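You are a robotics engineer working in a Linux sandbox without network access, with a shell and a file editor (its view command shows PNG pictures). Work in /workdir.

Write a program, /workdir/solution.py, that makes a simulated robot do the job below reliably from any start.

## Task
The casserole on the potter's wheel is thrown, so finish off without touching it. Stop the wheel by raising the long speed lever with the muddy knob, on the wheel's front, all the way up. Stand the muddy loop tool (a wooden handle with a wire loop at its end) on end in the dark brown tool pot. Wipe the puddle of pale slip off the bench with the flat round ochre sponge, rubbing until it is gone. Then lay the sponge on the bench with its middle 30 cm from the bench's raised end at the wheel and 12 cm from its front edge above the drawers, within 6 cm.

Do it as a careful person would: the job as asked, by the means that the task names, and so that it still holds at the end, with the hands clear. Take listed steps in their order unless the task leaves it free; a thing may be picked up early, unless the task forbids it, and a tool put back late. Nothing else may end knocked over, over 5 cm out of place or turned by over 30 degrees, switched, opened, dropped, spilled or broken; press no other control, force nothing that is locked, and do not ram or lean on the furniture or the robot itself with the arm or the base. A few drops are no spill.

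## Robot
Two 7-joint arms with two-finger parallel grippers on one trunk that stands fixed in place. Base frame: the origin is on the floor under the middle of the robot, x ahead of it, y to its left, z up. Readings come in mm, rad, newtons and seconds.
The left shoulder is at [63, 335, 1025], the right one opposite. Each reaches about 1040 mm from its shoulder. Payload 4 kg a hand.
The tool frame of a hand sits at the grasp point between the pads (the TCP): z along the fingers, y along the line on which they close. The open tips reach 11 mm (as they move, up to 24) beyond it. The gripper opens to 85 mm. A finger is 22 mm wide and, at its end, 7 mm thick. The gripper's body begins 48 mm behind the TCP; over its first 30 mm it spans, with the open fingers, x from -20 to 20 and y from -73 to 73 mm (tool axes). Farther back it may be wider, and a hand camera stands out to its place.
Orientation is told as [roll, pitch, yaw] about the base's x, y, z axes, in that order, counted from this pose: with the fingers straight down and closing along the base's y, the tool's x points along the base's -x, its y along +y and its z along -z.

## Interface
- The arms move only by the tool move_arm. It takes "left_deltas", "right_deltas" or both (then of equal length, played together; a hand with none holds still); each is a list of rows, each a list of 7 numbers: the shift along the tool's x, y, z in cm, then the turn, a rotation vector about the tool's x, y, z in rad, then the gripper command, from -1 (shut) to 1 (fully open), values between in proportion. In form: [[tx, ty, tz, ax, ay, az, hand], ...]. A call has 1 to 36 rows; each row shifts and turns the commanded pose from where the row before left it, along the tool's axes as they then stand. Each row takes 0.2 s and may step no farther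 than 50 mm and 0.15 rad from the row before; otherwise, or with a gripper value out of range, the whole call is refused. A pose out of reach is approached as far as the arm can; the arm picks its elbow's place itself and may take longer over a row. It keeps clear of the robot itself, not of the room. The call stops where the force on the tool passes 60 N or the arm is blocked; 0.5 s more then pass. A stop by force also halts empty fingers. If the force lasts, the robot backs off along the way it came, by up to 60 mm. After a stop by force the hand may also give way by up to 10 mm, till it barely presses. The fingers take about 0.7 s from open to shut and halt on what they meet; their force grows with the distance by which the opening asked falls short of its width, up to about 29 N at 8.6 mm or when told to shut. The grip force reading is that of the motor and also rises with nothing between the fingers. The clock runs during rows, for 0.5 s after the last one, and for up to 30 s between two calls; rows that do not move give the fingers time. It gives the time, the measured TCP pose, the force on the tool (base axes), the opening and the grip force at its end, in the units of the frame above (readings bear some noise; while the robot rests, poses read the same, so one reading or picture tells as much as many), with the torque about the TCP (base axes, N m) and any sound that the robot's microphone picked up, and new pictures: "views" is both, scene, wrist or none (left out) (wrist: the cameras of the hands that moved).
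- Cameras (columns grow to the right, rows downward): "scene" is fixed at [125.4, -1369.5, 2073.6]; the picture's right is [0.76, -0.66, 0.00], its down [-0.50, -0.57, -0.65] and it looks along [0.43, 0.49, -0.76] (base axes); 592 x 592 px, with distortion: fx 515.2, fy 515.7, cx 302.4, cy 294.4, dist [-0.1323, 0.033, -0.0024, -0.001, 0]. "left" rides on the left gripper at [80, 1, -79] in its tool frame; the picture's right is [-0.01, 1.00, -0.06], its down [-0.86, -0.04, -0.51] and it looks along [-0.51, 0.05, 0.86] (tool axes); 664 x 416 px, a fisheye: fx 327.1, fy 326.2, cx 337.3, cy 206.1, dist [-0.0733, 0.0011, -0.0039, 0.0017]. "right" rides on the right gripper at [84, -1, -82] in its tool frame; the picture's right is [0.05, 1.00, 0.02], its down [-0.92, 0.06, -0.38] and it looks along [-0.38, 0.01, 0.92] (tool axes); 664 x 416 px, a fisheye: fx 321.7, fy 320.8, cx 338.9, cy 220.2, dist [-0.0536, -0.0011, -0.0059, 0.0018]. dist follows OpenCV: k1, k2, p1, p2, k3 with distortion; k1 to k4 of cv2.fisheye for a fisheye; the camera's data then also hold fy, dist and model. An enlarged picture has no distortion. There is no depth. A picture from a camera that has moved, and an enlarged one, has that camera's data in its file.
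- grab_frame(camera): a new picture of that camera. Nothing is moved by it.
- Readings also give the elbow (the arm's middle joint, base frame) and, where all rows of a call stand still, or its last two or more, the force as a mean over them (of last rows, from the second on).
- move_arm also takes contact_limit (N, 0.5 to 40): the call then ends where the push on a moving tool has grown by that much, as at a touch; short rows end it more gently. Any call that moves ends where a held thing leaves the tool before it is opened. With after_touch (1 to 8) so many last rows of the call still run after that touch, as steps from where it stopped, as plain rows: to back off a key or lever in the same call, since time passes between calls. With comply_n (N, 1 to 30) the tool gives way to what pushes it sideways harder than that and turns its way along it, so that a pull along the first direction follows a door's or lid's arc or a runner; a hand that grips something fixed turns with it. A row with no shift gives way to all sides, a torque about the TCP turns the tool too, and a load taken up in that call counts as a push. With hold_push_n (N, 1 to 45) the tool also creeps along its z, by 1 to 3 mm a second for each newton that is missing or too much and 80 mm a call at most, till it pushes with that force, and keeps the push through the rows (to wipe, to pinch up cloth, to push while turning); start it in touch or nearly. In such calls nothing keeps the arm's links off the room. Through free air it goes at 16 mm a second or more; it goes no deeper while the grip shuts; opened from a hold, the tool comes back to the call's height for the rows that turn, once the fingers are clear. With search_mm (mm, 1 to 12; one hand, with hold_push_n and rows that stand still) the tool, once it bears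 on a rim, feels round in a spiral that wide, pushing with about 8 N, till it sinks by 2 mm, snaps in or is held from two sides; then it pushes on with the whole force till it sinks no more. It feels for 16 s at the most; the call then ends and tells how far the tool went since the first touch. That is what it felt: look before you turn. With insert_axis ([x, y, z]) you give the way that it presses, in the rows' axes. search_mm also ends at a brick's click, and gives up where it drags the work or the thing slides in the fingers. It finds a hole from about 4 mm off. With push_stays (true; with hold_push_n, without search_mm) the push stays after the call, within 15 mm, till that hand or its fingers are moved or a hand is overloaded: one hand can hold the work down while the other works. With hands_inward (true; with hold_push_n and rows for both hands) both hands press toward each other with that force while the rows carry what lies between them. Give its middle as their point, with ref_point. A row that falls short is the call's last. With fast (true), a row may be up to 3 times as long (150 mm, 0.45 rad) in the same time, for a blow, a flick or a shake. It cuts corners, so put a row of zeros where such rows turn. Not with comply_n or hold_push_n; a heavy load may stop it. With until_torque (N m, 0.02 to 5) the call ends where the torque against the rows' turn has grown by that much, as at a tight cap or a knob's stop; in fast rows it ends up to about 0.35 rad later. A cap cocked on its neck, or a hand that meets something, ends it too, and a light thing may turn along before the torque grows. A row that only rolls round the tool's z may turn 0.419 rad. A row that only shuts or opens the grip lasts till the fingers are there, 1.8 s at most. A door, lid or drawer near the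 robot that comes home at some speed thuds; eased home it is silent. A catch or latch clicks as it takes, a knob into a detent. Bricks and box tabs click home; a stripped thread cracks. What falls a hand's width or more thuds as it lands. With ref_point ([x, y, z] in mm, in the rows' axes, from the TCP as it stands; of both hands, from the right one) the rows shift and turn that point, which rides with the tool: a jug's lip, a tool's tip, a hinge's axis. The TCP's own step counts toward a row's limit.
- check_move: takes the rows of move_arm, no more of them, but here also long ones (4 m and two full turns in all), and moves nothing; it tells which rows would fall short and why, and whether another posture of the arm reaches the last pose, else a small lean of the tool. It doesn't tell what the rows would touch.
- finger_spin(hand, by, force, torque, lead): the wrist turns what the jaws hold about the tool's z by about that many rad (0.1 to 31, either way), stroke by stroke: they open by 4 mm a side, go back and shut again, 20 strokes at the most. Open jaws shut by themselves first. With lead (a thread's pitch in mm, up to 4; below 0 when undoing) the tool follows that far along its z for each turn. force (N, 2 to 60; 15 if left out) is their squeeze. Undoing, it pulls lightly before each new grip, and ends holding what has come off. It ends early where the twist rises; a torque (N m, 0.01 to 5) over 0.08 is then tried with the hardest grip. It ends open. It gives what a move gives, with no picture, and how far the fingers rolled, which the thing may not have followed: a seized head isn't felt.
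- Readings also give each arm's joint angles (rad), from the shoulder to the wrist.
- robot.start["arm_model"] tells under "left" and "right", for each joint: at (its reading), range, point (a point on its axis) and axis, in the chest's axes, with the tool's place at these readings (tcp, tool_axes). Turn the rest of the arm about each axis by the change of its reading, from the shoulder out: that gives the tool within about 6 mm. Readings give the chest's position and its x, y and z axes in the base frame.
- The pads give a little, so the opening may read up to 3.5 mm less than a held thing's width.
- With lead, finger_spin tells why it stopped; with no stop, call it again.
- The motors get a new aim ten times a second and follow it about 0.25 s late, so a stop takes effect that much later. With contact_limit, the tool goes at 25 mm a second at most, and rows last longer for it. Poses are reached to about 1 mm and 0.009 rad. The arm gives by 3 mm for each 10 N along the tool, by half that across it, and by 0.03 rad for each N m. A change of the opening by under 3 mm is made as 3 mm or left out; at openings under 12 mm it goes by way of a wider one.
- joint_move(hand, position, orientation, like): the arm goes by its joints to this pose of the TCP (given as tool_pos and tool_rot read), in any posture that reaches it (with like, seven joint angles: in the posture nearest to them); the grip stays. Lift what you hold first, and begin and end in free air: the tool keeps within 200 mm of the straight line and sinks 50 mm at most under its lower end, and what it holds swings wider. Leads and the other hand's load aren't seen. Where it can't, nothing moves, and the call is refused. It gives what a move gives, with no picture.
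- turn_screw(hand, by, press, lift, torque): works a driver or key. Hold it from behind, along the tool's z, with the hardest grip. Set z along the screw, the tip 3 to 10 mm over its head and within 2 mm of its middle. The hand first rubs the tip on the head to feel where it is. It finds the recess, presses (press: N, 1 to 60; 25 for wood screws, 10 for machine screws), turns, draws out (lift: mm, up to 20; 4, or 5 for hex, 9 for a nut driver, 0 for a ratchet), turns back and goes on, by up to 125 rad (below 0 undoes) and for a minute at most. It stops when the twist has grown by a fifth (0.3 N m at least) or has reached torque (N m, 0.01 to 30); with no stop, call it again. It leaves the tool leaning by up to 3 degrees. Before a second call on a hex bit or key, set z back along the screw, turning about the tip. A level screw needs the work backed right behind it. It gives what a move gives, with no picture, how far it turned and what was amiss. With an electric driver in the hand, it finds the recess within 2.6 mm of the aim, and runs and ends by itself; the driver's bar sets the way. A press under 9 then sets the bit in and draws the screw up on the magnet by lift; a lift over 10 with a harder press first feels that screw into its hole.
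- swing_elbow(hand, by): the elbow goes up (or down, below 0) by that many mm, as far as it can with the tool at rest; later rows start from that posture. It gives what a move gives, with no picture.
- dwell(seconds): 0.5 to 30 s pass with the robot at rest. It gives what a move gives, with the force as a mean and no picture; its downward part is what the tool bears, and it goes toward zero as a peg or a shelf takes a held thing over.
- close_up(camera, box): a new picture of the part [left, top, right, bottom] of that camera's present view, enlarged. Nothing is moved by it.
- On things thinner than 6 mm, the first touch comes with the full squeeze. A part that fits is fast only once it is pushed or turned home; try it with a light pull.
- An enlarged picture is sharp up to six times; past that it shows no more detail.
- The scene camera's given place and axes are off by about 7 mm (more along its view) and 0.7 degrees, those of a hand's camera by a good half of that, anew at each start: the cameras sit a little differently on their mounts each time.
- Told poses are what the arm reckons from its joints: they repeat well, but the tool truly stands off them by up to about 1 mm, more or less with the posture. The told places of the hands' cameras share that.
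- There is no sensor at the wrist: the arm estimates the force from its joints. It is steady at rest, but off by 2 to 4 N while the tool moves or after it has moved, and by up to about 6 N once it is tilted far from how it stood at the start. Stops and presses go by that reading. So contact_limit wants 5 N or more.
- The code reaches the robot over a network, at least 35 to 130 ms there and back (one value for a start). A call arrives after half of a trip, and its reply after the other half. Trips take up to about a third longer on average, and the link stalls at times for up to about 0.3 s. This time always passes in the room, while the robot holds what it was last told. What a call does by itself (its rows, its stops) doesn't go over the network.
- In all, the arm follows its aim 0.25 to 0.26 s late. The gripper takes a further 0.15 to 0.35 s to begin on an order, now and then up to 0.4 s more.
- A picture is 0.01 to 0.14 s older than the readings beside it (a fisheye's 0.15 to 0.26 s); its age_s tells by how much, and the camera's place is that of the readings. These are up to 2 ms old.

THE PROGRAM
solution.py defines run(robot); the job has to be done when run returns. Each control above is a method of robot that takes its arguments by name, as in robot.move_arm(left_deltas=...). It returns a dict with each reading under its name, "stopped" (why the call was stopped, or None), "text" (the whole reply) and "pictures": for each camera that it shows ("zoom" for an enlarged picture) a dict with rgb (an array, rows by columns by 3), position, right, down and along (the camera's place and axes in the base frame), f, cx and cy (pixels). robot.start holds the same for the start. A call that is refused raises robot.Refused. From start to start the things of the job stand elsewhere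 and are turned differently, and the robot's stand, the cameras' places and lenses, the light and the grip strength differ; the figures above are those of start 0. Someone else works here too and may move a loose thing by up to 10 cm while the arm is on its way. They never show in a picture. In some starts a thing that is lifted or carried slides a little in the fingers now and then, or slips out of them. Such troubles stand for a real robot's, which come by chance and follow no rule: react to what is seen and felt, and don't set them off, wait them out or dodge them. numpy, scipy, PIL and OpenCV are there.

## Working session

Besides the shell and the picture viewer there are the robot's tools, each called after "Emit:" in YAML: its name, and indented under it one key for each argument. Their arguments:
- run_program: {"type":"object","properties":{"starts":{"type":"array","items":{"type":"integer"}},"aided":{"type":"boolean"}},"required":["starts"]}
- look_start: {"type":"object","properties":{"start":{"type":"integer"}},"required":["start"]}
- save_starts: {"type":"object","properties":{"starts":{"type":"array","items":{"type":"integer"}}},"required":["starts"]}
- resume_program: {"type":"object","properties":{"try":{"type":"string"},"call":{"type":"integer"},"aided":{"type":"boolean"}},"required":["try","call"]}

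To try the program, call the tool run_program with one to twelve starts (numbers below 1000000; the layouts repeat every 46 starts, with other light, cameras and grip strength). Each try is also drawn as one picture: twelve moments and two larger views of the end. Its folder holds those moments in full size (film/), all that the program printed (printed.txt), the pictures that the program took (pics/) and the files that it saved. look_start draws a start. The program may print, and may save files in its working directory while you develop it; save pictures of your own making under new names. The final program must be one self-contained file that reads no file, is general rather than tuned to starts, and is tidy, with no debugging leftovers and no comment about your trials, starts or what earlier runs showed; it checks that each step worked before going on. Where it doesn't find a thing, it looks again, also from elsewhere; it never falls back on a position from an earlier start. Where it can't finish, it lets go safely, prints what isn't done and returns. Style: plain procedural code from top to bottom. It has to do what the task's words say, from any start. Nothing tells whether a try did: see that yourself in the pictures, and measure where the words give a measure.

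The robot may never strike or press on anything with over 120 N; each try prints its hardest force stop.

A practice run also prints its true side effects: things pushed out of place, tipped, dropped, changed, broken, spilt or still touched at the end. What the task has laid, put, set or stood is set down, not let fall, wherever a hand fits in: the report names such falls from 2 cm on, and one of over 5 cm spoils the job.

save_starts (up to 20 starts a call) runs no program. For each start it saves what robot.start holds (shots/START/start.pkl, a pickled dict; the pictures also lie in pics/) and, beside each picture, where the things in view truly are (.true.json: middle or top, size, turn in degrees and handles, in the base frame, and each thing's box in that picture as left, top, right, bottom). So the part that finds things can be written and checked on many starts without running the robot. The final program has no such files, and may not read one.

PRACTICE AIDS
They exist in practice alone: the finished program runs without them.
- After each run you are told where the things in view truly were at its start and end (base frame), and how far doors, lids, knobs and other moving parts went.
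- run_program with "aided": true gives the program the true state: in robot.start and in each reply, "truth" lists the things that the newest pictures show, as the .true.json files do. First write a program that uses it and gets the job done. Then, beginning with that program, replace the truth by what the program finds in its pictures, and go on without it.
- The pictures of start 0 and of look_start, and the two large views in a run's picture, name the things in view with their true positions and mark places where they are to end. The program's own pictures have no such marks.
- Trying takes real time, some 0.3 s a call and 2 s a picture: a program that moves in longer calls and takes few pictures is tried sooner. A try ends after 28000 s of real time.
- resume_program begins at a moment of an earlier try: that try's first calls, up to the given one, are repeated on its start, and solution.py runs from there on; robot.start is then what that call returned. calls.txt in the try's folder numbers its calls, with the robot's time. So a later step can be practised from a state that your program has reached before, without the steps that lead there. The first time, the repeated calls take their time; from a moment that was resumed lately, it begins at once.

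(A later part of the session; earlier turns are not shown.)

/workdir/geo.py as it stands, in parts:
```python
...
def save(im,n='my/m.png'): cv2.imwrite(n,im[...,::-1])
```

```bash
cd /workdir && wc src/d_job.py && sed -n 1,420p src/d_job.py
```

```text
  581  3699 28181 src/d_job.py
# ---------------------------------------------------------------- looking

def look_at(job, what, place, distance, slant=0.0):
    """Point a hand's camera at a place, about `slant` off the vertical, and take a picture.

    A hand that holds something looks past it to one side.
    """
    aims = [[-0.2, 0.66, 0.72], [-0.2, -0.66, 0.72]] if len(job["load"]) else [[-0.28, 0, 0.96]]
    routes, costs = [], []
    headings, tilts = np.arange(-120, 121, 15) * DEG, np.arange(6, 60, 10) * DEG
    for heading, tilt, aim in product(headings, tilts, aims):
        T = shift(place) @ facing(heading, tilt) @ shift(-CAMERA - distance * np.array(aim))
        sight = unit(apply(T, CAMERA) - place)
        cost = 2 * abs(np.arccos(min(1.0, sight[2])) - slant) + 0.2 * abs(heading)
        if job["pot"] is not None and place[2] < POT_HEIGHT:
            passing = place[:2] + np.outer([50, 100, 150], sight[:2] / sight[2])
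            cost += max(0, 3 - norm(passing - job["pot"]).min() / 50)
        if len(job["load"]):
            held = apply(T, job["load"][:, :3].mean(0, keepdims=True))
            cost += held[0, 2] / 60 + 1.5 * (not sponge_fits(job, held[:, :2])[0])
        routes.append([T])
        costs.append(cost)
    hand, _ = approach(job, what, routes, costs, SQUEEZED if len(job["load"]) else OPEN)
    return picture(job, hand)


def seek(job, what, find, height, distance, views):
    """Find a thing from right above it: (finding, view).

    The search begins where these views show it and goes on from all over the bench.
    """
    def middle(found):
        return np.append(np.atleast_2d(found).mean(0)[:2], height)

    hints = (find(job, view) for view in views)
    looks = [(middle(hint), 0.0) for hint in hints if hint is not None][:1]
    looks += [(np.array([x, y, height]), slant * DEG) for x, y, slant in SWEEP]
    for place, slant in looks:
        for far in (distance + 60 * (slant > 0), distance):
            view = look_at(job, what, place, far, slant)
            found = find(job, view)
            print("  seek", what, place, view["camera"], None if found is None else middle(found), job.get("dbg"))  #dbg
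            if found is None:
                break
            if norm(middle(found) - place) < 60:
                return found, view
            place = middle(found)
    raise Mishap(what + " was not found")


def seems_moved(job, what, place):
    """End the attempt, unless the thing was missed at this place before and then found there."""
    before, job["missed_at"][what] = job["missed_at"].get(what), place[:2]
    if before is None or norm(place[:2] - before) > 5:
        raise Mishap(what + " has moved")


def locate_bench(job):
    """Find the bench's frame from both hands' cameras, high beside the trunk."""
    start = job["robot"].start
    for hand in HANDS:
        rest(job, hand)
        if job["attempt"]:
            nod = np.append(toward(2.4 * job["attempt"]), 0)
            move(job, hand, [pose(job, hand) @ turn(nod, 20 * DEG)])
    for hand in HANDS:
        shot = picture(job, hand)
        job["survey"].append((hand, dict(job["now"], pictures={hand: shot["shot"]})))
        job["camera_error"][hand] = camera_error(hand, [start, job["survey"][-1][1]])
    views = survey(job)
    rough = search_bench(job, views + [make_view(job, start["pictures"]["scene"], "scene")])
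    frame, seen = fit_bench(dict(job, bench=rough), views)
    print("bench", seen, tb(job, frame))  #dbg
    if seen < 0.78:
        raise Mishap("the bench was not found")
    job["bench"] = frame
    if job["attempt"]:
        for hand in HANDS:
            rest(job, hand)


def survey(job):
    """The hands' views of the whole work place, the latest first."""
    return [make_view(dict(job, now=reply, load=NO_LOAD), reply["pictures"][hand], hand)
            for hand, reply in job["survey"][::-1]]


def touch_bench(job, spot):
    """The height at which the finger tips meet something at this spot."""
    choices = list(product(np.arange(-90, 91, 15) * DEG, np.array([0, 10, 20, 30]) * DEG))
    lows = [tips_at(spot, facing(*choice), AROUND_TOOL, 20) for choice in choices]
    routes = [[raised(T, 170), T] for T in lows]
    hand, index = approach(job, "the bench", routes, [3 * tilt for _, tilt in choices], AROUND_TOOL)
    high, low = routes[index]
    job["width"][hand] = AROUND_TOOL
    creep(job, hand, [low])
    touched = move(job, hand, [shift(-42 * Z) @ low], 1.5, contact_limit=7)
    height = lowest_tip(pose(job, hand), opening(job, hand))
    print("  touch", spot, touched, height, job["now"][hand + "_contact_force"])  #dbg
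    move(job, hand, [low])
    job["width"][hand] = OPEN
    go(job, hand, [high])
    if not touched:
        raise Mishap("the bench was not felt")
    return height


def feel_bench(job):
    """Touch the bench till the two lowest spots agree on its height, and fit its frame anew."""
    view = look_at(job, "the bench", np.array([190, -270, 0]), 400)
    views = [view] + survey(job)
    sightings = (find_pot(job, view) for view in views)
    job["pot"] = next((pot for pot in sightings if pot is not None), None)
    line = find_tool(job, view)
    used, heights = [] if line is None else [apply(lying(line), 25 * X)[:2]], []
    while len(heights) < 2 or heights[1] - heights[0] > 2.5 + 0.5 * job["attempt"]:
        if len(heights) == 4:
            raise Mishap("the touches on the bench do not agree")
        used.append(find_bare_spot(job, view, used))
        heights = sorted(heights + [touch_bench(job, used[-1])])
    job["bench"] = job["bench"] @ shift(np.mean(heights[:2]) * Z)
    job["bench"], _ = fit_bench(job, views)
    job["overview"] = view
    print("bench felt", _, tb(job, job["bench"]))  #dbg


# ---------------------------------------------------------------- holding and letting go

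def take(job, hand, frame, balls):
    """Note what the hand now holds (balls in the thing's frame) and where it took it."""
    held = np.linalg.inv(pose(job, hand)) @ frame
    job["load"] = np.array([[*apply(held, ball[:3]), *ball[3:]] for ball in balls])
    job["taken_at"] = pose(job, hand)
    return held


def set_down(job, poses, costs):
    """Lay what the busy hand holds on the bench, with the hand at one of these poses."""
    width = OPEN if job["width"][job["busy"]] == SQUEEZED else AROUND_TOOL
    routes = [[shift(45 * Z) @ T, T] for T in poses]
    hand, index = approach(job, "a place on the bench", routes, costs, width)
    go(job, hand, [shift(6 * Z) @ poses[index]], 15)
    move(job, hand, [poses[index]], 3, contact_limit=10)
    let_go(job, hand, width)


def let_go(job, hand, width):
    """Open the fingers on the bench, slip them off backward and lift them."""
    ease_fingers(job, hand, width)
    job["load"] = NO_LOAD
    T = pose(job, hand)
    back = unit(np.cross(T[:3, 1], Z))
    move(job, hand, [shift(15 * back + 3 * Z) @ T, shift(20 * back + 32 * Z) @ T], 6)
    move(job, hand, [raised(pose(job, hand), 170)])
    job["width"][hand] = OPEN


def back_off(job):
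    """After a mishap, put back what is still held and bring the hand into the clear."""
    hand = job["busy"]
    if hand is None:
        return
    if len(job["load"]) and still_held(job, hand):
        job["handicap"][hand] += 1
        move(job, hand, [raised(pose(job, hand), 60 if job["pot_filled"] else 290)], 20)
        try:
            set_down(job, [job["taken_at"]], [0.0])
        except Mishap:
            if still_held(job, hand):
                move(job, hand, [raised(job["taken_at"], pose(job, hand)[2, 3])])
                move(job, hand, [job["taken_at"]], 5, contact_limit=10)
            let_go(job, hand, OPEN)
        return
    job["load"] = NO_LOAD
    T = pose(job, hand) @ shift(-50 * Z)
    if T[2, 3] < 200:
        move(job, hand, [T, raised(T, 200)], 25)
    set_fingers(job, hand, OPEN)


def still_held(job, hand):
    job["now"] = job["robot"].dwell(seconds=0.5)
    print("  held?", opening(job, hand), job["now"][hand + "_gripper_force"])  #dbg
    if job["width"][hand] == SQUEEZED:
        return job["now"][hand + "_gripper_force"] > 1.2
    return opening(job, hand) > 4


# ---------------------------------------------------------------- the lever

def under_knob(pivot, angle, dip, skew, below=0.0, back=0.0):
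    """The pose with the sides of the nearly shut fingers under the knob."""
    knob = shift(pivot) @ turn(X, angle) @ shift(KNOB_MIDDLE * Y)
    fingers = facing(0, np.pi / 2 - dip) @ turn(X, skew)
    return knob @ fingers @ shift([-KNOB_RADIUS - 11 - below, 0, -2 - back])


def lever_route(pivot, angle, dip, skew):
    """Down before the wheel, in under the knob, up with it, and out again."""
    lookout = shift([-10, 0, 130]) @ under_knob(pivot, angle, dip + 15 * DEG, skew, 0, 110)
    return [raised(lookout, 170), lookout,
            under_knob(pivot, angle, dip, skew, 12, 65),
            under_knob(pivot, angle, dip, skew, 12),
            under_knob(pivot, LEVER_UP + 4 * DEG, dip, skew),
            under_knob(pivot, LEVER_UP, dip, skew, 12, 65)]


def raise_lever(job):
    """Lift the speed lever by its knob till its stop is felt, and see that it stays there."""
    lever = find_lever(job, survey(job), LEVER_MOUNT, 15)
    if lever is None or job["attempt"] % 3 == 2:
        views = [look_at(job, "the lever", LEVER_MOUNT + 130 * Y, 480, slant * DEG)
                 for slant in (30, 50)]
        lever = find_lever(job, views, LEVER_MOUNT, 20)
    if lever is None:
        raise Mishap("the lever was not found")
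    pivot, angle = lever
    print("far lever", pivot, angle / DEG, tl(job, pivot))  #dbg
    choices = list(product(np.array([15, 25, 35, 45, 52, 58]) * DEG, np.arange(-50, 51, 10) * DEG))
    routes = [lever_route(pivot, angle, *choice) for choice in choices]
    costs = [7 * (dip - 22 * DEG) ** 2 + skew ** 2 for dip, skew in choices]
    hand, index = approach(job, "the lever", routes, costs, NEARLY_SHUT)
    way, (high, lookout, ready, _, _, aside) = choices[index], routes[index]
    go(job, hand, [lookout], 30)
    views = [picture(job, hand)]
    job["width"][hand] = NEARLY_SHUT
    go(job, hand, [ready], 25)
    lever = find_lever(job, views + [picture(job, hand)], pivot, 12)
    if lever is None:
        raise Mishap("the lever was not seen from near by")
    pivot, angle = lever
    print("lever", hand, np.array(way) / DEG, pivot, angle / DEG, tl(job, pivot))  #dbg
    go(job, hand, [under_knob(pivot, angle, *way, 12)], 15)
    arc = np.linspace(angle, max(angle, LEVER_UP - 6 * DEG), 4)
    move(job, hand, [under_knob(pivot, a, *way, 2) for a in arc], 7)
    up, beyond = (under_knob(pivot, LEVER_UP + more * DEG, *way) for more in (0, 8))
    touched = move(job, hand, [up, beyond], 3, contact_limit=min(40, 12 + 8 * job["attempt"]))
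    held_back = touched or not arrived(job, hand, beyond)
    print("  push", touched, held_back, job["now"][hand + "_contact_force"])  #dbg
    move(job, hand, [pose(job, hand) @ shift(-34 * X)], 10)     # straight off, not to drag it
    go(job, hand, [aside], 15)
    lever = find_lever(job, [picture(job, hand)], pivot, 0)
    print("  lever after", None if lever is None else lever[1] / DEG, tl(job, pivot))  #dbg
    job["width"][hand] = OPEN
    go(job, hand, [lookout, high], 30)
    if not held_back or lever is None or lever[1] < LEVER_UP - (3.5 + job["attempt"]) * DEG:
        raise Mishap("the lever is not at its upper stop")


# ---------------------------------------------------------------- the loop tool

def tool_grip(along, heading, tilt, cant):
    """A grip on the lying handle: the hand's pose in the frame of the loop tool."""
    attitude = turn(X, cant) @ facing(heading, tilt)
    return shift(-HANDLE_RADIUS * Z) @ tips_at([along, 0], attitude, 2 * HANDLE_RADIUS, 0.3)


def in_pot(job, grip):
    """The hand's poses that stand the tool on its loop in the pot, and their costs.

    The handle leans toward the far side of the rim, and has only a short way to sink against it.
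    """
    poses, costs = [], []
    leans = np.array([4, 9, 14]) * DEG
    for heading, lean, gap in product(np.arange(-180, 180, 15) * DEG, leans, (0, 5, 10)):
        floor = shift([*job["pot"], POT_FLOOR + gap]) @ turn(Z, heading)
        foot = shift(((POT_HEIGHT - POT_FLOOR) * lean - 17) * X) @ turn(Y, np.pi / 2 - lean)
        poses.append(floor @ foot @ shift((HANDLE_LENGTH / 2 - TOOL_LENGTH) * X) @ grip)
        costs.append(0.15 * gap + 3 * abs(lean - leans[1]))
    return np.array(poses), np.array(costs)


def end_grips(job):
    """Grips on the handle's end, and for each hand their costs on the way into the pot."""
    job, grips, costs = dict(job, load=TOOL_BALLS), [], []
    for lean, cant in product(np.arange(-8, 33, 8) * DEG, np.arange(-12, 13, 6) * DEG):
        grips.append(tool_grip(17 + 14 * lean - HANDLE_LENGTH / 2, np.pi, -lean, cant))
        poses, own = in_pot(job, grips[-1])
        own = own + 2 * abs(lean - 24 * DEG) + 6 * abs(cant)
        costs.append([min(own + 8 * unease(job, hand, poses, NEARLY_SHUT) ** 3) for hand in HANDS])
    return np.array(grips), np.array(costs)


def pick_tool(job, line, grips, costs):
    """Lift the tool with one of these grips: (hand, grip's index).

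    The hand may come down askew, so that the closing fingers turn the tool.
    """
    pads = 16 * Z
    choices, routes, totals = list(product(range(len(grips)), np.arange(-30, 31, 15) * DEG)), [], []
    for index, skew in choices:
        pivot = shift(apply(grips[index], pads))
        turned = lying(line) @ pivot @ turn(Z, skew) @ np.linalg.inv(pivot)
        gap = norm(apply(turned, TOOL_BALLS[:, :3])[:, :2] - job["pot"]).min() - POT_RADIUS
        routes.append([shift(height * Z) @ turned @ grips[index] for height in (130, 0.5)])
        totals.append(costs[index] + abs(skew) * (4 if gap > 25 else 100))
    hand, choice = approach(job, "the loop tool", routes, np.transpose(totals), AROUND_TOOL)
    index, T = choices[choice][0], routes[choice][-1]
    print("tool grip", hand, index, "lean", index // 5 * 8 - 8, "cant", index % 5 * 6 - 12, "skew %.0f" % (choices[choice][1] / DEG))  #dbg
    job["width"][hand] = AROUND_TOOL
    for height in (55, 22, -0.5):
        creep(job, hand, [shift(height * Z) @ T])
        if not tool_stays(job, picture(job, hand), line):
            print("  stays not", job["dbg"], tt(job, line))  #dbg
            seems_moved(job, "the loop tool", line)
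        print("  stays", job["dbg"], tt(job, line))  #dbg
    set_fingers(job, hand, 0)
    print("  width", opening(job, hand), job["now"][hand + "_contact_force"])  #dbg
    if abs(opening(job, hand) - 2 * HANDLE_RADIUS) > 5:
        let_go(job, hand, AROUND_TOOL)
        raise Mishap("the fingers missed the handle")
    take(job, hand, pose(job, hand) @ np.linalg.inv(grips[index]), TOOL_BALLS)
    go(job, hand, [shift(15 * Z) @ T], 8)
    inward = grid(range(0, 151, 30), range(-80, 81, 40), [25]).reshape(-1, 3)
    near_edge = np.maximum(0, 130 - T[0, 3] - inward[:, 0])
    approach(job, "the middle of the bench", [[shift(way) @ T] for way in inward],
             near_edge / 30 + norm(inward) / 200, NEARLY_SHUT)
    return hand, index


def lay_tool_handy(job, grip, ends, costs):
    """Lay the held tool in the open, turned so that a hand gets at the end of its handle."""
    lines = grid([80, 130], range(-400, -139, 65), np.arange(0, 360, 30) * DEG).reshape(-1, 3)
    places = np.array([lying(line) for line in lines])
    toil = [(own + 8 * unease(job, hand, shift(2 * Z) @ places[:, None] @ ends, AROUND_TOOL)).min(1)
            + job["handicap"][hand] for hand, own in zip(HANDS, costs.T)]
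    room = np.minimum(200, norm(lines[:, :2] - job["pot"]))
    set_down(job, places @ grip, np.minimum(*toil) - room / 100)


def pot_stays(job):
    """False if the scene camera sees the pot elsewhere than when it last saw it."""
    scene = make_view(job, job["robot"].start["pictures"]["scene"], "scene")
    scene = close_up(job, scene, [*job["pot"], POT_HEIGHT], 190)
    seen, before = find_pot(job, scene, share=0.9), job["pot_in_scene"]
    print("  scene pot", seen, job["dbg"])  #dbg
    if seen is None or norm(seen - job["pot"]) > 150:
        return True
    job["pot_in_scene"] = seen
    return before is None or norm(seen - before) < 12


def way_to_pot(job, hand, grip):
    """Turn the tool upright, low over the bench if that can be: the poses into the pot, or None."""
    poses, costs = in_pot(job, grip)
    beside = [(0, 0, 150), *grid([-45, 0], [120, 180, -120], [30]).reshape(-1, 3)]
    routes = [[shift(off) @ T, shift([*off[:2], 150]) @ T, shift(150 * Z) @ T, T]
              for off, T in product(beside, poses)]
    costs = [cost + off[2] / 60 + max(0, 190 - job["pot"][0] - off[0]) / 100
             for off, cost in product(beside, costs)]
    try:
        _, index = approach(job, "the pot", routes, costs, NEARLY_SHUT)
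    except Mishap:
        if not still_held(job, hand):
            raise
        job["handicap"][hand] += 2
        return None
    print("in pot", beside[index // len(poses)], index % len(poses), "%.1f" % costs[index], th(job, hand, grip))  #dbg
    return routes[index][1:]


def lower_into_pot(job, hand, route):
    """Carry the tool over the pot, stand it on the pot's floor and let go."""
    *carry, standing = route
    go(job, hand, carry, 25)
    if not pot_stays(job):
        seems_moved(job, "the pot", job["pot"])
    move(job, hand, [standing], 5, contact_limit=8)
    gap = pose(job, hand)[2, 3] - standing[2, 3]
    print("  lowered", gap, job["now"]["stopped"], job["now"][hand + "_contact_force"])  #dbg
    if not still_held(job, hand):
        raise Mishap("the loop tool slipped out")
    if gap > 40:
        raise Mishap("the loop tool did not go into the pot")
    if not pot_beneath(job, picture(job, hand)):
        seems_moved(job, "the pot", job["pot"])
    set_fingers(job, hand, 30)
    job["load"] = NO_LOAD
    T = pose(job, hand) @ shift(-45 * Z)
    move(job, hand, [T], 10)
    job["width"][hand] = OPEN
    move(job, hand, [shift(90 * Z) @ T])


def look_into_pot(job, views):
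    """Find the pot, and note whether the tool stands in it."""
    job["pot_filled"] = True
    job["pot"], view = seek(job, "the pot", find_pot, POT_HEIGHT, 250, views)
    job["pot_filled"] = job["taken_at"] is not None and pot_holds_tool(job, view)
    print("pot", job["pot"], job["pot_filled"], tp(job, "brown tool pot", job["pot"]))  #dbg
    return view


def stand_tool(job):
    view = look_into_pot(job, [job["overview"]] + survey(job))
    if job["pot_filled"]:
        return
    job["pot_in_scene"] = None
    pot_stays(job)
    line, _ = seek(job, "the loop tool", find_tool, 0, 300, [])
    print("tool", line, tt(job, line))  #dbg
    if not pot_stays(job):
        seems_moved(job, "the pot", job["pot"])
    ends, costs = end_grips(job)
    others = list(product((-20, 20), (0, np.pi), np.arange(-40, 41, 20) * DEG))
    grips = [*ends, *(tool_grip(*other, 0) for other in others)]
    makeshift = [[7 + abs(tilt)] * 2 for _, _, tilt in others]
    hand, index = pick_tool(job, line, grips, np.vstack([costs, makeshift]))
    route = way_to_pot(job, hand, ends[index]) if index < len(ends) else None
    if route is None:
        lay_tool_handy(job, grips[index], ends, costs)
        raise Mishap("the loop tool had to be laid down for a better grip")
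    lower_into_pot(job, hand, route)
    look_into_pot(job, [view])
    if not job["pot_filled"]:
        raise Mishap("the loop tool is not in the pot")


# ---------------------------------------------------------------- the sponge
```

```bash
cd /workdir && sed -n 420,581p src/d_job.py; cat src/z_debug.py; sed -n 1,125p runs/037_start82878/calls.txt | awk '{printf "%s %s %s | ", $1,$2,$4}'
```

```text
def sponge_grip(place, heading, tilt, width, height, back=0.0):
    """The sponge is as wide as the open fingers, so they take it behind its middle."""
    return tips_at(place - (20 + back) * toward(heading), facing(heading, tilt), width, height)


def sponge_fits(job, places):
    """Whether the sponge on the bench at these places is clear of the pot and the other things."""
    others = np.minimum(box_distance(KEEP_OUT[1:], np.pad(places, ((0, 0), (0, 1)))), places[:, 0])
    return np.minimum(others, norm(places - job["pot"]) - POT_RADIUS - 8) > SPONGE_RADIUS + 4


def strokes(job, hand, slip, heading, tilt):
    """Strokes to and fro over the slip, as far as they are free: (poses, shortfall to 1)."""
    T = sponge_grip(np.zeros(2), heading, tilt, SQUEEZED, 1.5)
    middle, half = (slip[:, 0].max() + slip[:, 0].min()) / 2, max(18, np.ptp(slip[:, 0]) / 2 - 7)
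    poses, off = [], np.full(len(slip), np.inf)
    for x in np.linspace(middle + half, middle - half, int(2 * half / 23) + 2):
        across = slip[np.abs(slip[:, 0] - x) < 30, 1]
        if len(across) == 0:
            continue
        first, last = across.min() - 16, across.max() + 16
        places = grid([x], np.arange(first - 48, last + 49, 4))[0]
        lane, y = np.array([shift(place) @ T for place in places]), places[:, 1]
        free = (sponge_fits(job, places) & (stretch(job, hand, lane) < 0.8)
                & (crowding(job, lane, hand_balls(SQUEEZED)) < 0.5))
        runs, near = ndimage.label(free)[0], (y > first - 20) & (y < last + 20)
        if (free & near).any():
            run = runs == np.argmax(np.bincount(runs[free & near]))
            run &= (y >= min(first, y[run].max() - 32)) & (y <= max(last, y[run].min() + 32))
            poses += list(lane[run][[0, -1] if len(poses) % 4 else [-1, 0]])
            off = np.minimum(off, norm(slip[:, None] - places[run]).min(1))
    return poses or [shift(slip.mean(0)) @ T] * 2, np.interp(off, [14, 40], [0, 1]).mean() ** 0.5


def pick_sponge(job, place, slip):
    """Take the sponge in a way that lets it get at the slip: (hand, tilt)."""
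    tilts = np.arange(12, 55, 6) * DEG
    toil = {(hand, tilt): min(strokes(job, hand, slip[::3], heading, tilt - PRESSES[0])[1]
                             for heading in HEADINGS[::3])
            for hand in HANDS for tilt in tilts}
    choices = list(product(HEADINGS, tilts))
    routes = [[raised(sponge_grip(place, *choice, OPEN, 32, 14), 130),
               sponge_grip(place, *choice, OPEN, 4, 12),
               sponge_grip(place, *choice, OPEN, 4)] for choice in choices]
    costs = [[2 * tilt + 10 * toil[hand, tilt] for _, tilt in choices] for hand in HANDS]
    hand, index = approach(job, "the sponge", routes, costs, OPEN)
    way = choices[index]
    creep(job, hand, [sponge_grip(place, *way, OPEN, 32, 14)])
    seen = find_sponge(job, picture(job, hand))
    print("sponge grip", hand, np.array(way) / DEG, toil[hand, way[1]], seen, job["dbg"], tp(job, "muddy round sponge", place))  #dbg
    if seen is not None and norm(seen - place) > 10:
        seems_moved(job, "the sponge", place)
    elif seen is not None:
        place = seen
    low = np.interp(way[1], [18 * DEG, 42 * DEG], [4, 1])
    go(job, hand, [sponge_grip(place, *way, OPEN, height, back)
                   for height, back in ((32, 14), (low, 12), (low, -6))], 7)
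    ease_fingers(job, hand, SQUEEZED)
    if not still_held(job, hand):
        let_go(job, hand, OPEN)
        raise Mishap("the fingers missed the sponge")
    middles = np.vstack([(SPONGE_RADIUS - 12) * circle(12), 14 * circle(4)])
    take(job, hand, shift([*place + 4 * toward(way[0]), SPONGE_HEIGHT / 2]),
         [[*middle, 14, 5] for middle in middles])
    go(job, hand, [shift(30 * Z) @ pose(job, hand)], 10)
    return hand, way[1]


def rub(job, hand, slip, tilt):
    """Rub over the slip lane by lane, and back again with the turns at the other ends."""
    paths, missed = zip(*[strokes(job, hand, slip, heading, tilt) for heading in HEADINGS])
    routes = [[shift(35 * Z) @ path[0], *path[:2], *path[-2:]] for path in paths]
    _, index = approach(job, "the puddle", routes, 15 * np.array(missed), SQUEEZED)
    path = paths[index]
    print("rub", HEADINGS[index] / DEG, missed[index], len(path), ts(job, hand))  #dbg
    back = [T for first in range(len(path) - 2, -1, -2) for T in path[first:first + 2]]
    stopped = move(job, hand, path[:1], 10) or move(job, hand, path[1:] + back, 18)
    print("  rubbed", job["now"][hand + "_contact_force"], ts(job, hand))  #dbg
    stopped = stopped or move(job, hand, routes[index][:1], 15)
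    if stopped or not still_held(job, hand):
        raise Mishap(stopped or "the sponge slipped out")


def slip_left(job):
    """Look at where the puddle was, till all of that is seen: the places still under slip."""
    cells = BENCH_CELLS[::4, ::4]
    away = KDTree(job["puddle"]).query(cells[..., :2])[0]
    unseen, slip = away < 4, np.zeros(away.shape, bool)
    for slant in (0, 35 * DEG, 55 * DEG):
        middle = cells[unseen].mean(0)
        view = look_at(job, "the wiped place", middle, 240 if len(job["load"]) else 300, slant)
        view = close_up(job, view, middle, 120)
        slip |= find_slip(job, view)[::4, ::4] & (away < 25)
        colours = sample(job, view, cells)
        glare = ndimage.binary_opening(colours[..., 2] > 250, iterations=3)
        unseen &= np.isnan(colours[..., 0]) | glare
        print("  slip left", 16 * slip.sum(), "unseen", 16 * unseen.sum(), cells[slip][::max(1, slip.sum() // 4), :2].tolist())  #dbg
        if unseen.sum() < 10:
            break
    return cells[slip, :2]


def lay_sponge(job, tilt):
    """Lay the sponge as near its place as the pot allows."""
    rings = [radius * circle(1 + radius // 3) for radius in (0, 16, 32, 46)]
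    places = SPONGE_GOAL + np.vstack(rings)[:, :2]
    choices = list(product(places[sponge_fits(job, places)], HEADINGS))
    if not choices:
        raise Mishap("the sponge's place is not free")
    set_down(job, [sponge_grip(place, heading, tilt, SQUEEZED, 3) for place, heading in choices],
             [norm(place - SPONGE_GOAL) / 12 for place, _ in choices])


def wipe_and_lay(job):
    """Rub till no slip is seen, lay the sponge at its place, and look at both once more."""
    if job["puddle"] is None:
        views = [job["overview"]] + survey(job)
        puddle, job["overview"] = seek(job, "the puddle", find_puddle, 0, 330, views)
        job["puddle"] = job["slip"] = puddle[::17]
    place, _ = seek(job, "the sponge", find_sponge, 0, 280, [job["overview"]] + survey(job))
    hand, tilt = pick_sponge(job, place, job["puddle"])
    for press in PRESSES:
        if len(job["slip"]) == 0:
            break
        rub(job, hand, job["slip"], tilt - press)
        job["slip"] = slip_left(job)
    lay_sponge(job, tilt)
    job["overview"] = look_at(job, "the sponge", np.append(SPONGE_GOAL, 0), 300)
    place = find_sponge(job, job["overview"])
    print("laid", place, job["dbg"], tp(job, "muddy round sponge", SPONGE_GOAL))  #dbg
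    if place is None or norm(place - SPONGE_GOAL) > 55:
        raise Mishap("the sponge is not at its place")
    job["slip"] = slip_left(job)
    if len(job["slip"]) > min(6, 2 * job["attempt"]):
        raise Mishap("some slip is left")


# ---------------------------------------------------------------- the job

def run(robot):
    job = {"robot": robot, "now": robot.start, "attempt": 0, "bench": np.eye(4),
           "busy": None, "width": dict.fromkeys(HANDS, OPEN), "load": NO_LOAD,
           "camera_error": dict.fromkeys(HANDS, np.zeros(3)),
           "survey": [(hand, robot.start) for hand in HANDS],
           "pot": None, "pot_filled": False, "puddle": None, "taken_at": None, "missed_at": {}}
    steps = [(locate_bench, None), (raise_lever, "stop the wheel"), (feel_bench, None),
             (stand_tool, "stand the loop tool in the pot"),
             (wipe_and_lay, "wipe up the slip and lay the sponge at its place")]
    while steps and job["attempt"] < ATTEMPTS:
        if job["attempt"] == 0:
            job["handicap"] = dict.fromkeys(HANDS, 0.0)
        try:
            steps[0][0](job)
            steps, job["attempt"] = steps[1:], 0
        except (Mishap, robot.Refused) as mishap:
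            print("The attempt failed:", mishap)
            back_off(job)
            job["attempt"] += 1
    if job["busy"]:
        rest(job, job["busy"])
    print("Not done: " + "; ".join(words for _, words in steps if words) if steps else "Done.")
# ---- development logging
_T = {}
def _local(job, p): return apply(np.linalg.inv(job["bench"]), p)
def _aided(f):
    def g(*a):
        try: return f(*a)
        except KeyError: return ""
    return g
@_aided
def tb(job, frame):
    b = np.array(_T["pottery bench"]["top"]); d = np.array(_T["wheel speed lever"]["pivot"]) - b
    D = np.linalg.inv(shift(b) @ turn(Z, np.arctan2(d[1], d[0]) - np.arctan2(823, -112.5)) @ shift([-350, 680, 0])) @ frame
    return "ERR %s" % np.array([*D[:3, 3], np.arctan2(D[1, 0], D[0, 0]) / DEG])
@_aided
def tl(job, pivot): return "ERR %s now %s" % (pivot - _local(job, _T["wheel speed lever"]["pivot"]), _T["wheel speed lever"]["now"])
@_aided
def tp(job, name, p): return "ERR %s" % (p - _local(job, _T[name]["centre"])[:2])
@_aided
def tt(job, line):
    t = _T["muddy loop tool"]
    return "ERR %s %.1f" % (apply(np.linalg.inv(lying(line)), _local(job, t["centre"])) - 24.5 * X, (t["yaw"] - (np.arctan2(job["bench"][1, 0], job["bench"][0, 0]) + line[2]) / DEG + 180) % 360 - 180)
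@_aided
def th(job, hand, grip):
    t = _T["muddy loop tool"]
    return "HELD %s tilt %s" % (apply(grip @ np.linalg.inv(pose(job, hand)), _local(job, t["centre"])) - 24.5 * X, t["tilt"])
@_aided
def ts(job, hand):
    t = _T["muddy round sponge"]
    return "SPG %s tilt %s f %s" % (apply(np.linalg.inv(pose(job, hand)), _local(job, t["centre"])), t.get("tilt"), job["now"][hand + "_gripper_force"])
_run = run
def run(robot):
    import pickle, sys, time
    np.set_printoptions(precision=1, suppress=True, linewidth=200)
    log = []
    def keep(name, kw, r):
        _T.update({t["name"]: t for t in r.get("truth", [])})
        r2 = {k: v for k, v in r.items() if k != "pictures"}
        r2["pictures"] = {c: {**p, "rgb": cv2.imencode(".png", p["rgb"])[1]} for c, p in r["pictures"].items()}
        f, names, bench, jb = sys._getframe(2), [], None, {}
        while f:
            names.append(f.f_code.co_name)
            if bench is None and "job" in f.f_locals: bench = f.f_locals["job"]["bench"].copy(); jb = {k: (v.copy() if hasattr(v, "copy") else v) for k, v in f.f_locals["job"].items() if k in ("load", "busy", "pot", "camera_error")}
            f = f.f_back
        log.append({"call": name, "kw": kw, "reply": r2, "stack": names, "bench": bench, "job": jb})
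    class Spy:
        start, Refused = robot.start, robot.Refused
        def __getattr__(self, name):
            def call(**kw):
                try:
                    r = getattr(robot, name)(**kw)
                except robot.Refused as e:
                    print("   REFUSED", name, e); log.append({"call": name, "kw": kw, "reply": {"pictures": {}}, "stack": [], "bench": None}); raise
                keep(name, kw, r)
                odd = [l for l in r["text"].split("\n") if not l.startswith(("left_", "right_", "chest", "time_s", "left joints", "right joints", "stops so", "taken")) and "of its own" not in l]
                if odd: print("   #%d t=%s %s" % (len(log) - 1, r.get("time_s"), name), " | ".join(odd)[:230])
                return r
            return call
    keep("start", {}, robot.start)
    t = time.process_time()
    try:
        _run(Spy())
    finally:
        pickle.dump(log, open("log.pkl", "wb"))
        print("cpu %.1f calls %d sim %s" % (time.process_time() - t, len(log), [e["reply"]["time_s"] for e in log if "time_s" in e["reply"]][-1]))


_run2 = run
def run(robot):
    import contextlib, io
    text = io.StringIO()
    try:
        with contextlib.redirect_stdout(text):
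            _run2(robot)
    finally:
        open("out.txt", "w").write(text.getvalue())
        print("\n".join(l for l in text.getvalue().split("\n") if l.startswith(("Not", "Done", "The "))))
1 3.7 joint_move | 2 7.2 joint_move | 3 8.3 dwell | 4 8.4 grab_frame | 5 10.2 dwell | 6 10.3 grab_frame | 7 17.5 move_arm | 8 19.1 move_arm | 9 20.2 dwell | 10 20.4 grab_frame | 11 22.6 move_arm | 12 23.7 dwell | 13 23.8 grab_frame | 14 26.5 move_arm | 15 29.3 move_arm | 16 32.9 move_arm | 17 34.3 move_arm | 18 35.8 move_arm | 19 36.9 dwell | 20 37.0 grab_frame | 21 39.6 move_arm | 22 41.2 move_arm | 23 47.6 joint_move | 24 50.7 move_arm | 25 51.8 dwell | 26 51.9 grab_frame | 27 52.6 close_up | 28 55.6 move_arm | 29 61.4 move_arm | 30 66.9 move_arm | 31 68.5 move_arm | 32 69.9 move_arm | 33 71.8 move_arm | 34 78.4 move_arm | 35 83.9 move_arm | 36 85.5 move_arm | 37 87.4 move_arm | 38 90.9 move_arm | 39 92.0 dwell | 40 92.2 grab_frame | 41 92.4 close_up | 42 94.8 move_arm | 43 95.9 dwell | 44 96.0 grab_frame | 45 96.5 close_up | 46 96.7 close_up | 47 102.7 move_arm | 48 106.5 move_arm | 49 107.7 dwell | 50 107.8 grab_frame | 51 109.6 move_arm | 52 111.2 move_arm | 53 116.1 move_arm | 54 117.2 dwell | 55 117.4 grab_frame | 56 117.7 close_up | 57 119.9 move_arm | 58 121.0 dwell | 59 121.1 grab_frame | 60 121.7 close_up | 61 123.8 move_arm | 62 124.9 dwell | 63 125.0 grab_frame | 64 125.7 close_up | 65 125.9 close_up | 66 131.4 move_arm | 67 135.1 move_arm | 68 136.2 dwell | 69 136.3 grab_frame | 70 138.3 move_arm | 71 139.5 dwell | 72 139.6 grab_frame | 73 141.4 move_arm | 74 142.5 dwell | 75 142.6 grab_frame | 76 144.2 move_arm | 77 145.2 move_arm | 78 146.9 move_arm | 79 152.8 move_arm | 80 153.5 move_arm | 81 154.6 dwell | 82 156.4 move_arm | 83 159.9 move_arm | 84 161.0 dwell |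 85 161.2 grab_frame | 86 161.4 close_up | 87 163.7 move_arm | 88 164.8 dwell | 89 164.9 grab_frame | 90 166.6 move_arm | 91 173.3 joint_move | 92 177.3 move_arm | 93 178.4 dwell | 94 178.6 grab_frame | 95 179.2 close_up | 96 180.7 move_arm | 97 185.0 joint_move | 98 188.8 move_arm | 99 189.9 dwell | 100 190.0 grab_frame | 101 190.7 close_up | 102 194.2 move_arm | 103 195.3 dwell | 104 195.4 grab_frame | 105 200.4 move_arm | 106 201.5 dwell | 107 201.6 grab_frame | 108 205.9 move_arm | 109 207.0 dwell | 110 207.2 grab_frame | 111 209.5 move_arm | 112 212.8 move_arm | 113 213.9 dwell | 114 214.0 grab_frame | 115 214.3 close_up | 116 216.4 move_arm | 117 217.5 dwell | 118 217.6 grab_frame | 119 219.5 move_arm | 120 225.0 joint_move | 121 229.0 move_arm | 122 230.2 dwell | 123 230.3 grab_frame | 124 231.0 close_up | 125 231.1 close_up | 
```

```bash
cd /workdir && python -c "
from PIL import Image
d='runs/037_start82878/pics/'
names=['095_right','107_right','108_zoom','112_right','118_left','119_zoom','125_right','126_zoom']
W=Image.new('RGB',(664*2,416*4))
for i,n in enumerate(names):
    im=Image.open(d+n+'.png').convert('RGB'); im.thumbnail((664,416)); W.paste(im,((i%2)*664,(i//2)*416))
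W.save('my/a.png')
"
```

```text
(no output)
```

View /workdir/my/a.png

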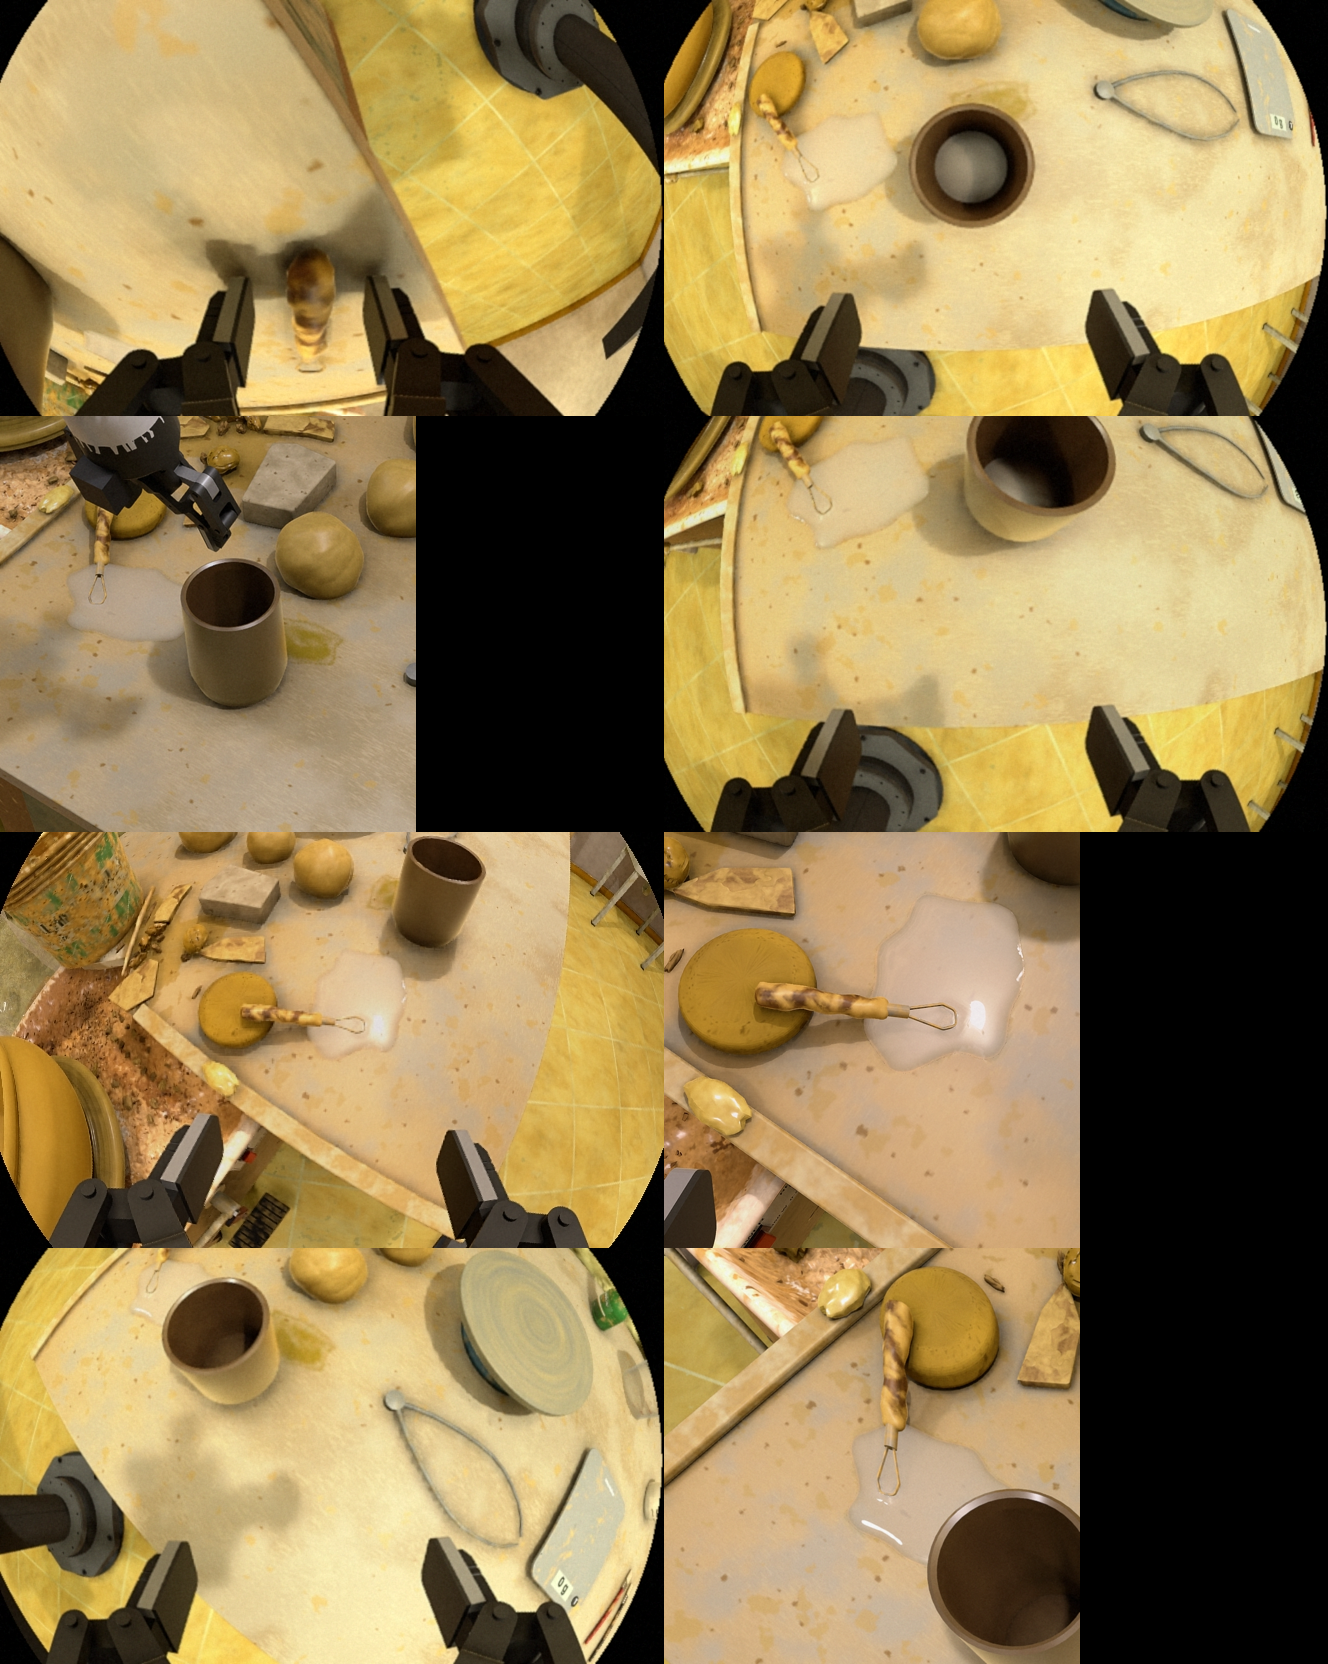

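Emit:
save_starts:
  starts: [82878,104971]

```text
shots/82878: start.pkl, pics/000_scene.true.json, pics/000_right.true.json, pics/000_left.true.json
shots/104971: start.pkl, pics/000_scene.true.json, pics/000_right.true.json, pics/000_left.true.json
```

```bash
cd /workdir && cat pt.py lastpics.py goal.py ed.py build.sh; cat runs/037_start82878/pics/119_zoom.json; python lastpics.py '037*'; cat runs/037_start104971/printed.txt
```

```text
import pickle,time,glob
from lg import load
import geo
from geo import save,mont
for _p in ('a_head','b_move','c_see'): exec(compile(open(f'/workdir/src/{_p}.py').read(),_p,'exec'))
np.set_printoptions(precision=1,suppress=True,linewidth=200)
def true_bench(T):
    T={t['name']:t for t in T} if isinstance(T,list) else T
    b=np.array(T['pottery bench']['top']); d=np.array(T['wheel speed lever']['pivot'])-b
    return shift(b)@turn(Z,np.arctan2(d[1],d[0])-np.arctan2(823,-112.5))@shift([-350,680,0])
def fake(now,bench,**k):
    return {'now':now,'bench':bench,'load':np.zeros((0,5)),'camera_error':dict.fromkeys(HANDS,np.zeros(3)),'pot':None,'busy':None,**k}
_c={}
def shots(run,*need,call=None):
    """yield (job, view, truth, entry)"""
    if run not in _c: _c.clear(); _c[run]=load(run)
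    L=_c[run]; B=true_bench(L[0]['reply']['truth']) if 'truth' in L[0]['reply'] else None; truth={}
    for n,e in enumerate(L):
        r=e['reply']; e['n']=n
        if 'left_tool_pos' in r: now=r
        truth={**truth,**{t['name']:t for t in r.get('truth',[])}}
        if all((w[1:] not in e['stack']) if w[0]=='!' else (w in e['stack']) for w in need) and (call is None or e['call']==call):
            for c,p in r['pictures'].items():
                job=fake(now,B if B is not None else e['bench'],**{'camera_error':calib(run),**e.get('job',{})})
                yield job,make_view(job,p,e['kw'].get('camera',c)),truth,e
import os
def calib(run):
    f=f'/workdir/my/cal_{run.split("start")[1]}.pkl'
    if not os.path.exists(f):
        L=_c[run]; pickle.dump({h:camera_error(h,[L[0]['reply']]) for h in HANDS},open(f,'wb'))
    return pickle.load(open(f,'rb'))
def local(job,p): return apply(np.linalg.inv(job['bench']),p)
def err(B,T):
    D=np.linalg.inv(T)@B; return np.array([*D[:3,3],np.arctan2(D[1,0],D[0,0])/DEG])
def u8(c): return np.nan_to_num(c).clip(0,255).astype(np.uint8).copy()
R8=[f'008_start{s}' for s in (1,3,5,9,17,18,24,30)]
R10=[f'010_start{s}' for s in (1,3,5,9,12,17,18,24,27,30)]
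def true_tool(job,tr):
    t=tr['muddy loop tool']; yaw=t['yaw']*DEG-np.arctan2(job['bench'][1,0],job['bench'][0,0])
    return local(job,t['centre'])[:2]-65*np.array([np.cos(yaw),np.sin(yaw)]),yaw
import glob,sys,cv2,numpy as np
ims=[]
for d in sorted(sum((glob.glob('runs/'+a) for a in sys.argv[1:]),[])):
    f=sorted(glob.glob(d+'/pics/*zoom*.png'))[-1]
    im=cv2.resize(cv2.imread(f),(260,240),interpolation=cv2.INTER_AREA); cv2.putText(im,d[5:].replace('_start',' '),(3,15),0,.5,(255,0,0)); ims.append(im)
while len(ims)%6: ims.append(0*ims[0])
cv2.imwrite('my/a.png',np.vstack([np.hstack(ims[i:i+6]) for i in range(0,len(ims),6)]))
import numpy as np,sys
out=[]
for a in sys.argv[1:]:
    k,tx,ty,a,sx,sy=map(float,a.split(','))
    a=np.radians(a+90);R=np.array([[np.cos(a),-np.sin(a)],[np.sin(a),np.cos(a)]])
    out.append('%d:%.0f'%(k,np.linalg.norm(np.array([tx-sx,ty-sy])+R@[-230,380])))
print(*out)
def sub(f,a,b,n=1):
    p='/workdir/src/'+f+'.py';t=open(p).read()
    assert t.count(a)>=1 and (n==0 or t.count(a)==n),(t.count(a),a)
    open(p,'w').write(t.replace(a,b))
def between(f,a,b,new):
    p='/workdir/src/'+f+'.py';t=open(p).read()
    i=t.index(a);j=t.index(b,i+1) if b else len(t)
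    open(p,'w').write(t[:i]+new+t[j:])
#!/bin/bash
# build.sh [final]
cd /workdir
python - "$@" <<'P'
import sys
final=len(sys.argv)>1
parts=['a_head','b_move','c_see','d_job']+([] if final else ['z_debug'])
t='\n\n'.join(open(f'src/{p}.py').read() for p in parts)
if final: t=''.join(l for l in t.splitlines(True) if not l.rstrip().endswith('#dbg'))
open('solution.py','w').write(t)
P
{"position": [705.1, -10.9, 1020.6], "right": [-0.7855, -0.6188, 0.0088], "down": [-0.5729, 0.7216, -0.3888], "along": [0.2342, -0.3104, -0.9213], "f": 819.3, "cx": 379.1, "cy": 313.5, "age_s": 0.226}The attempt failed: stopped in row 10 (right hand): the held thing left the tool; the commanded pose is now the measured one
The attempt failed: stopped in row 1 (right hand): the held thing left the tool; the commanded pose is now the measured one
The attempt failed: stopped in row 1 (right hand): the held thing left the tool; the commanded pose is now the measured one
Done.
```

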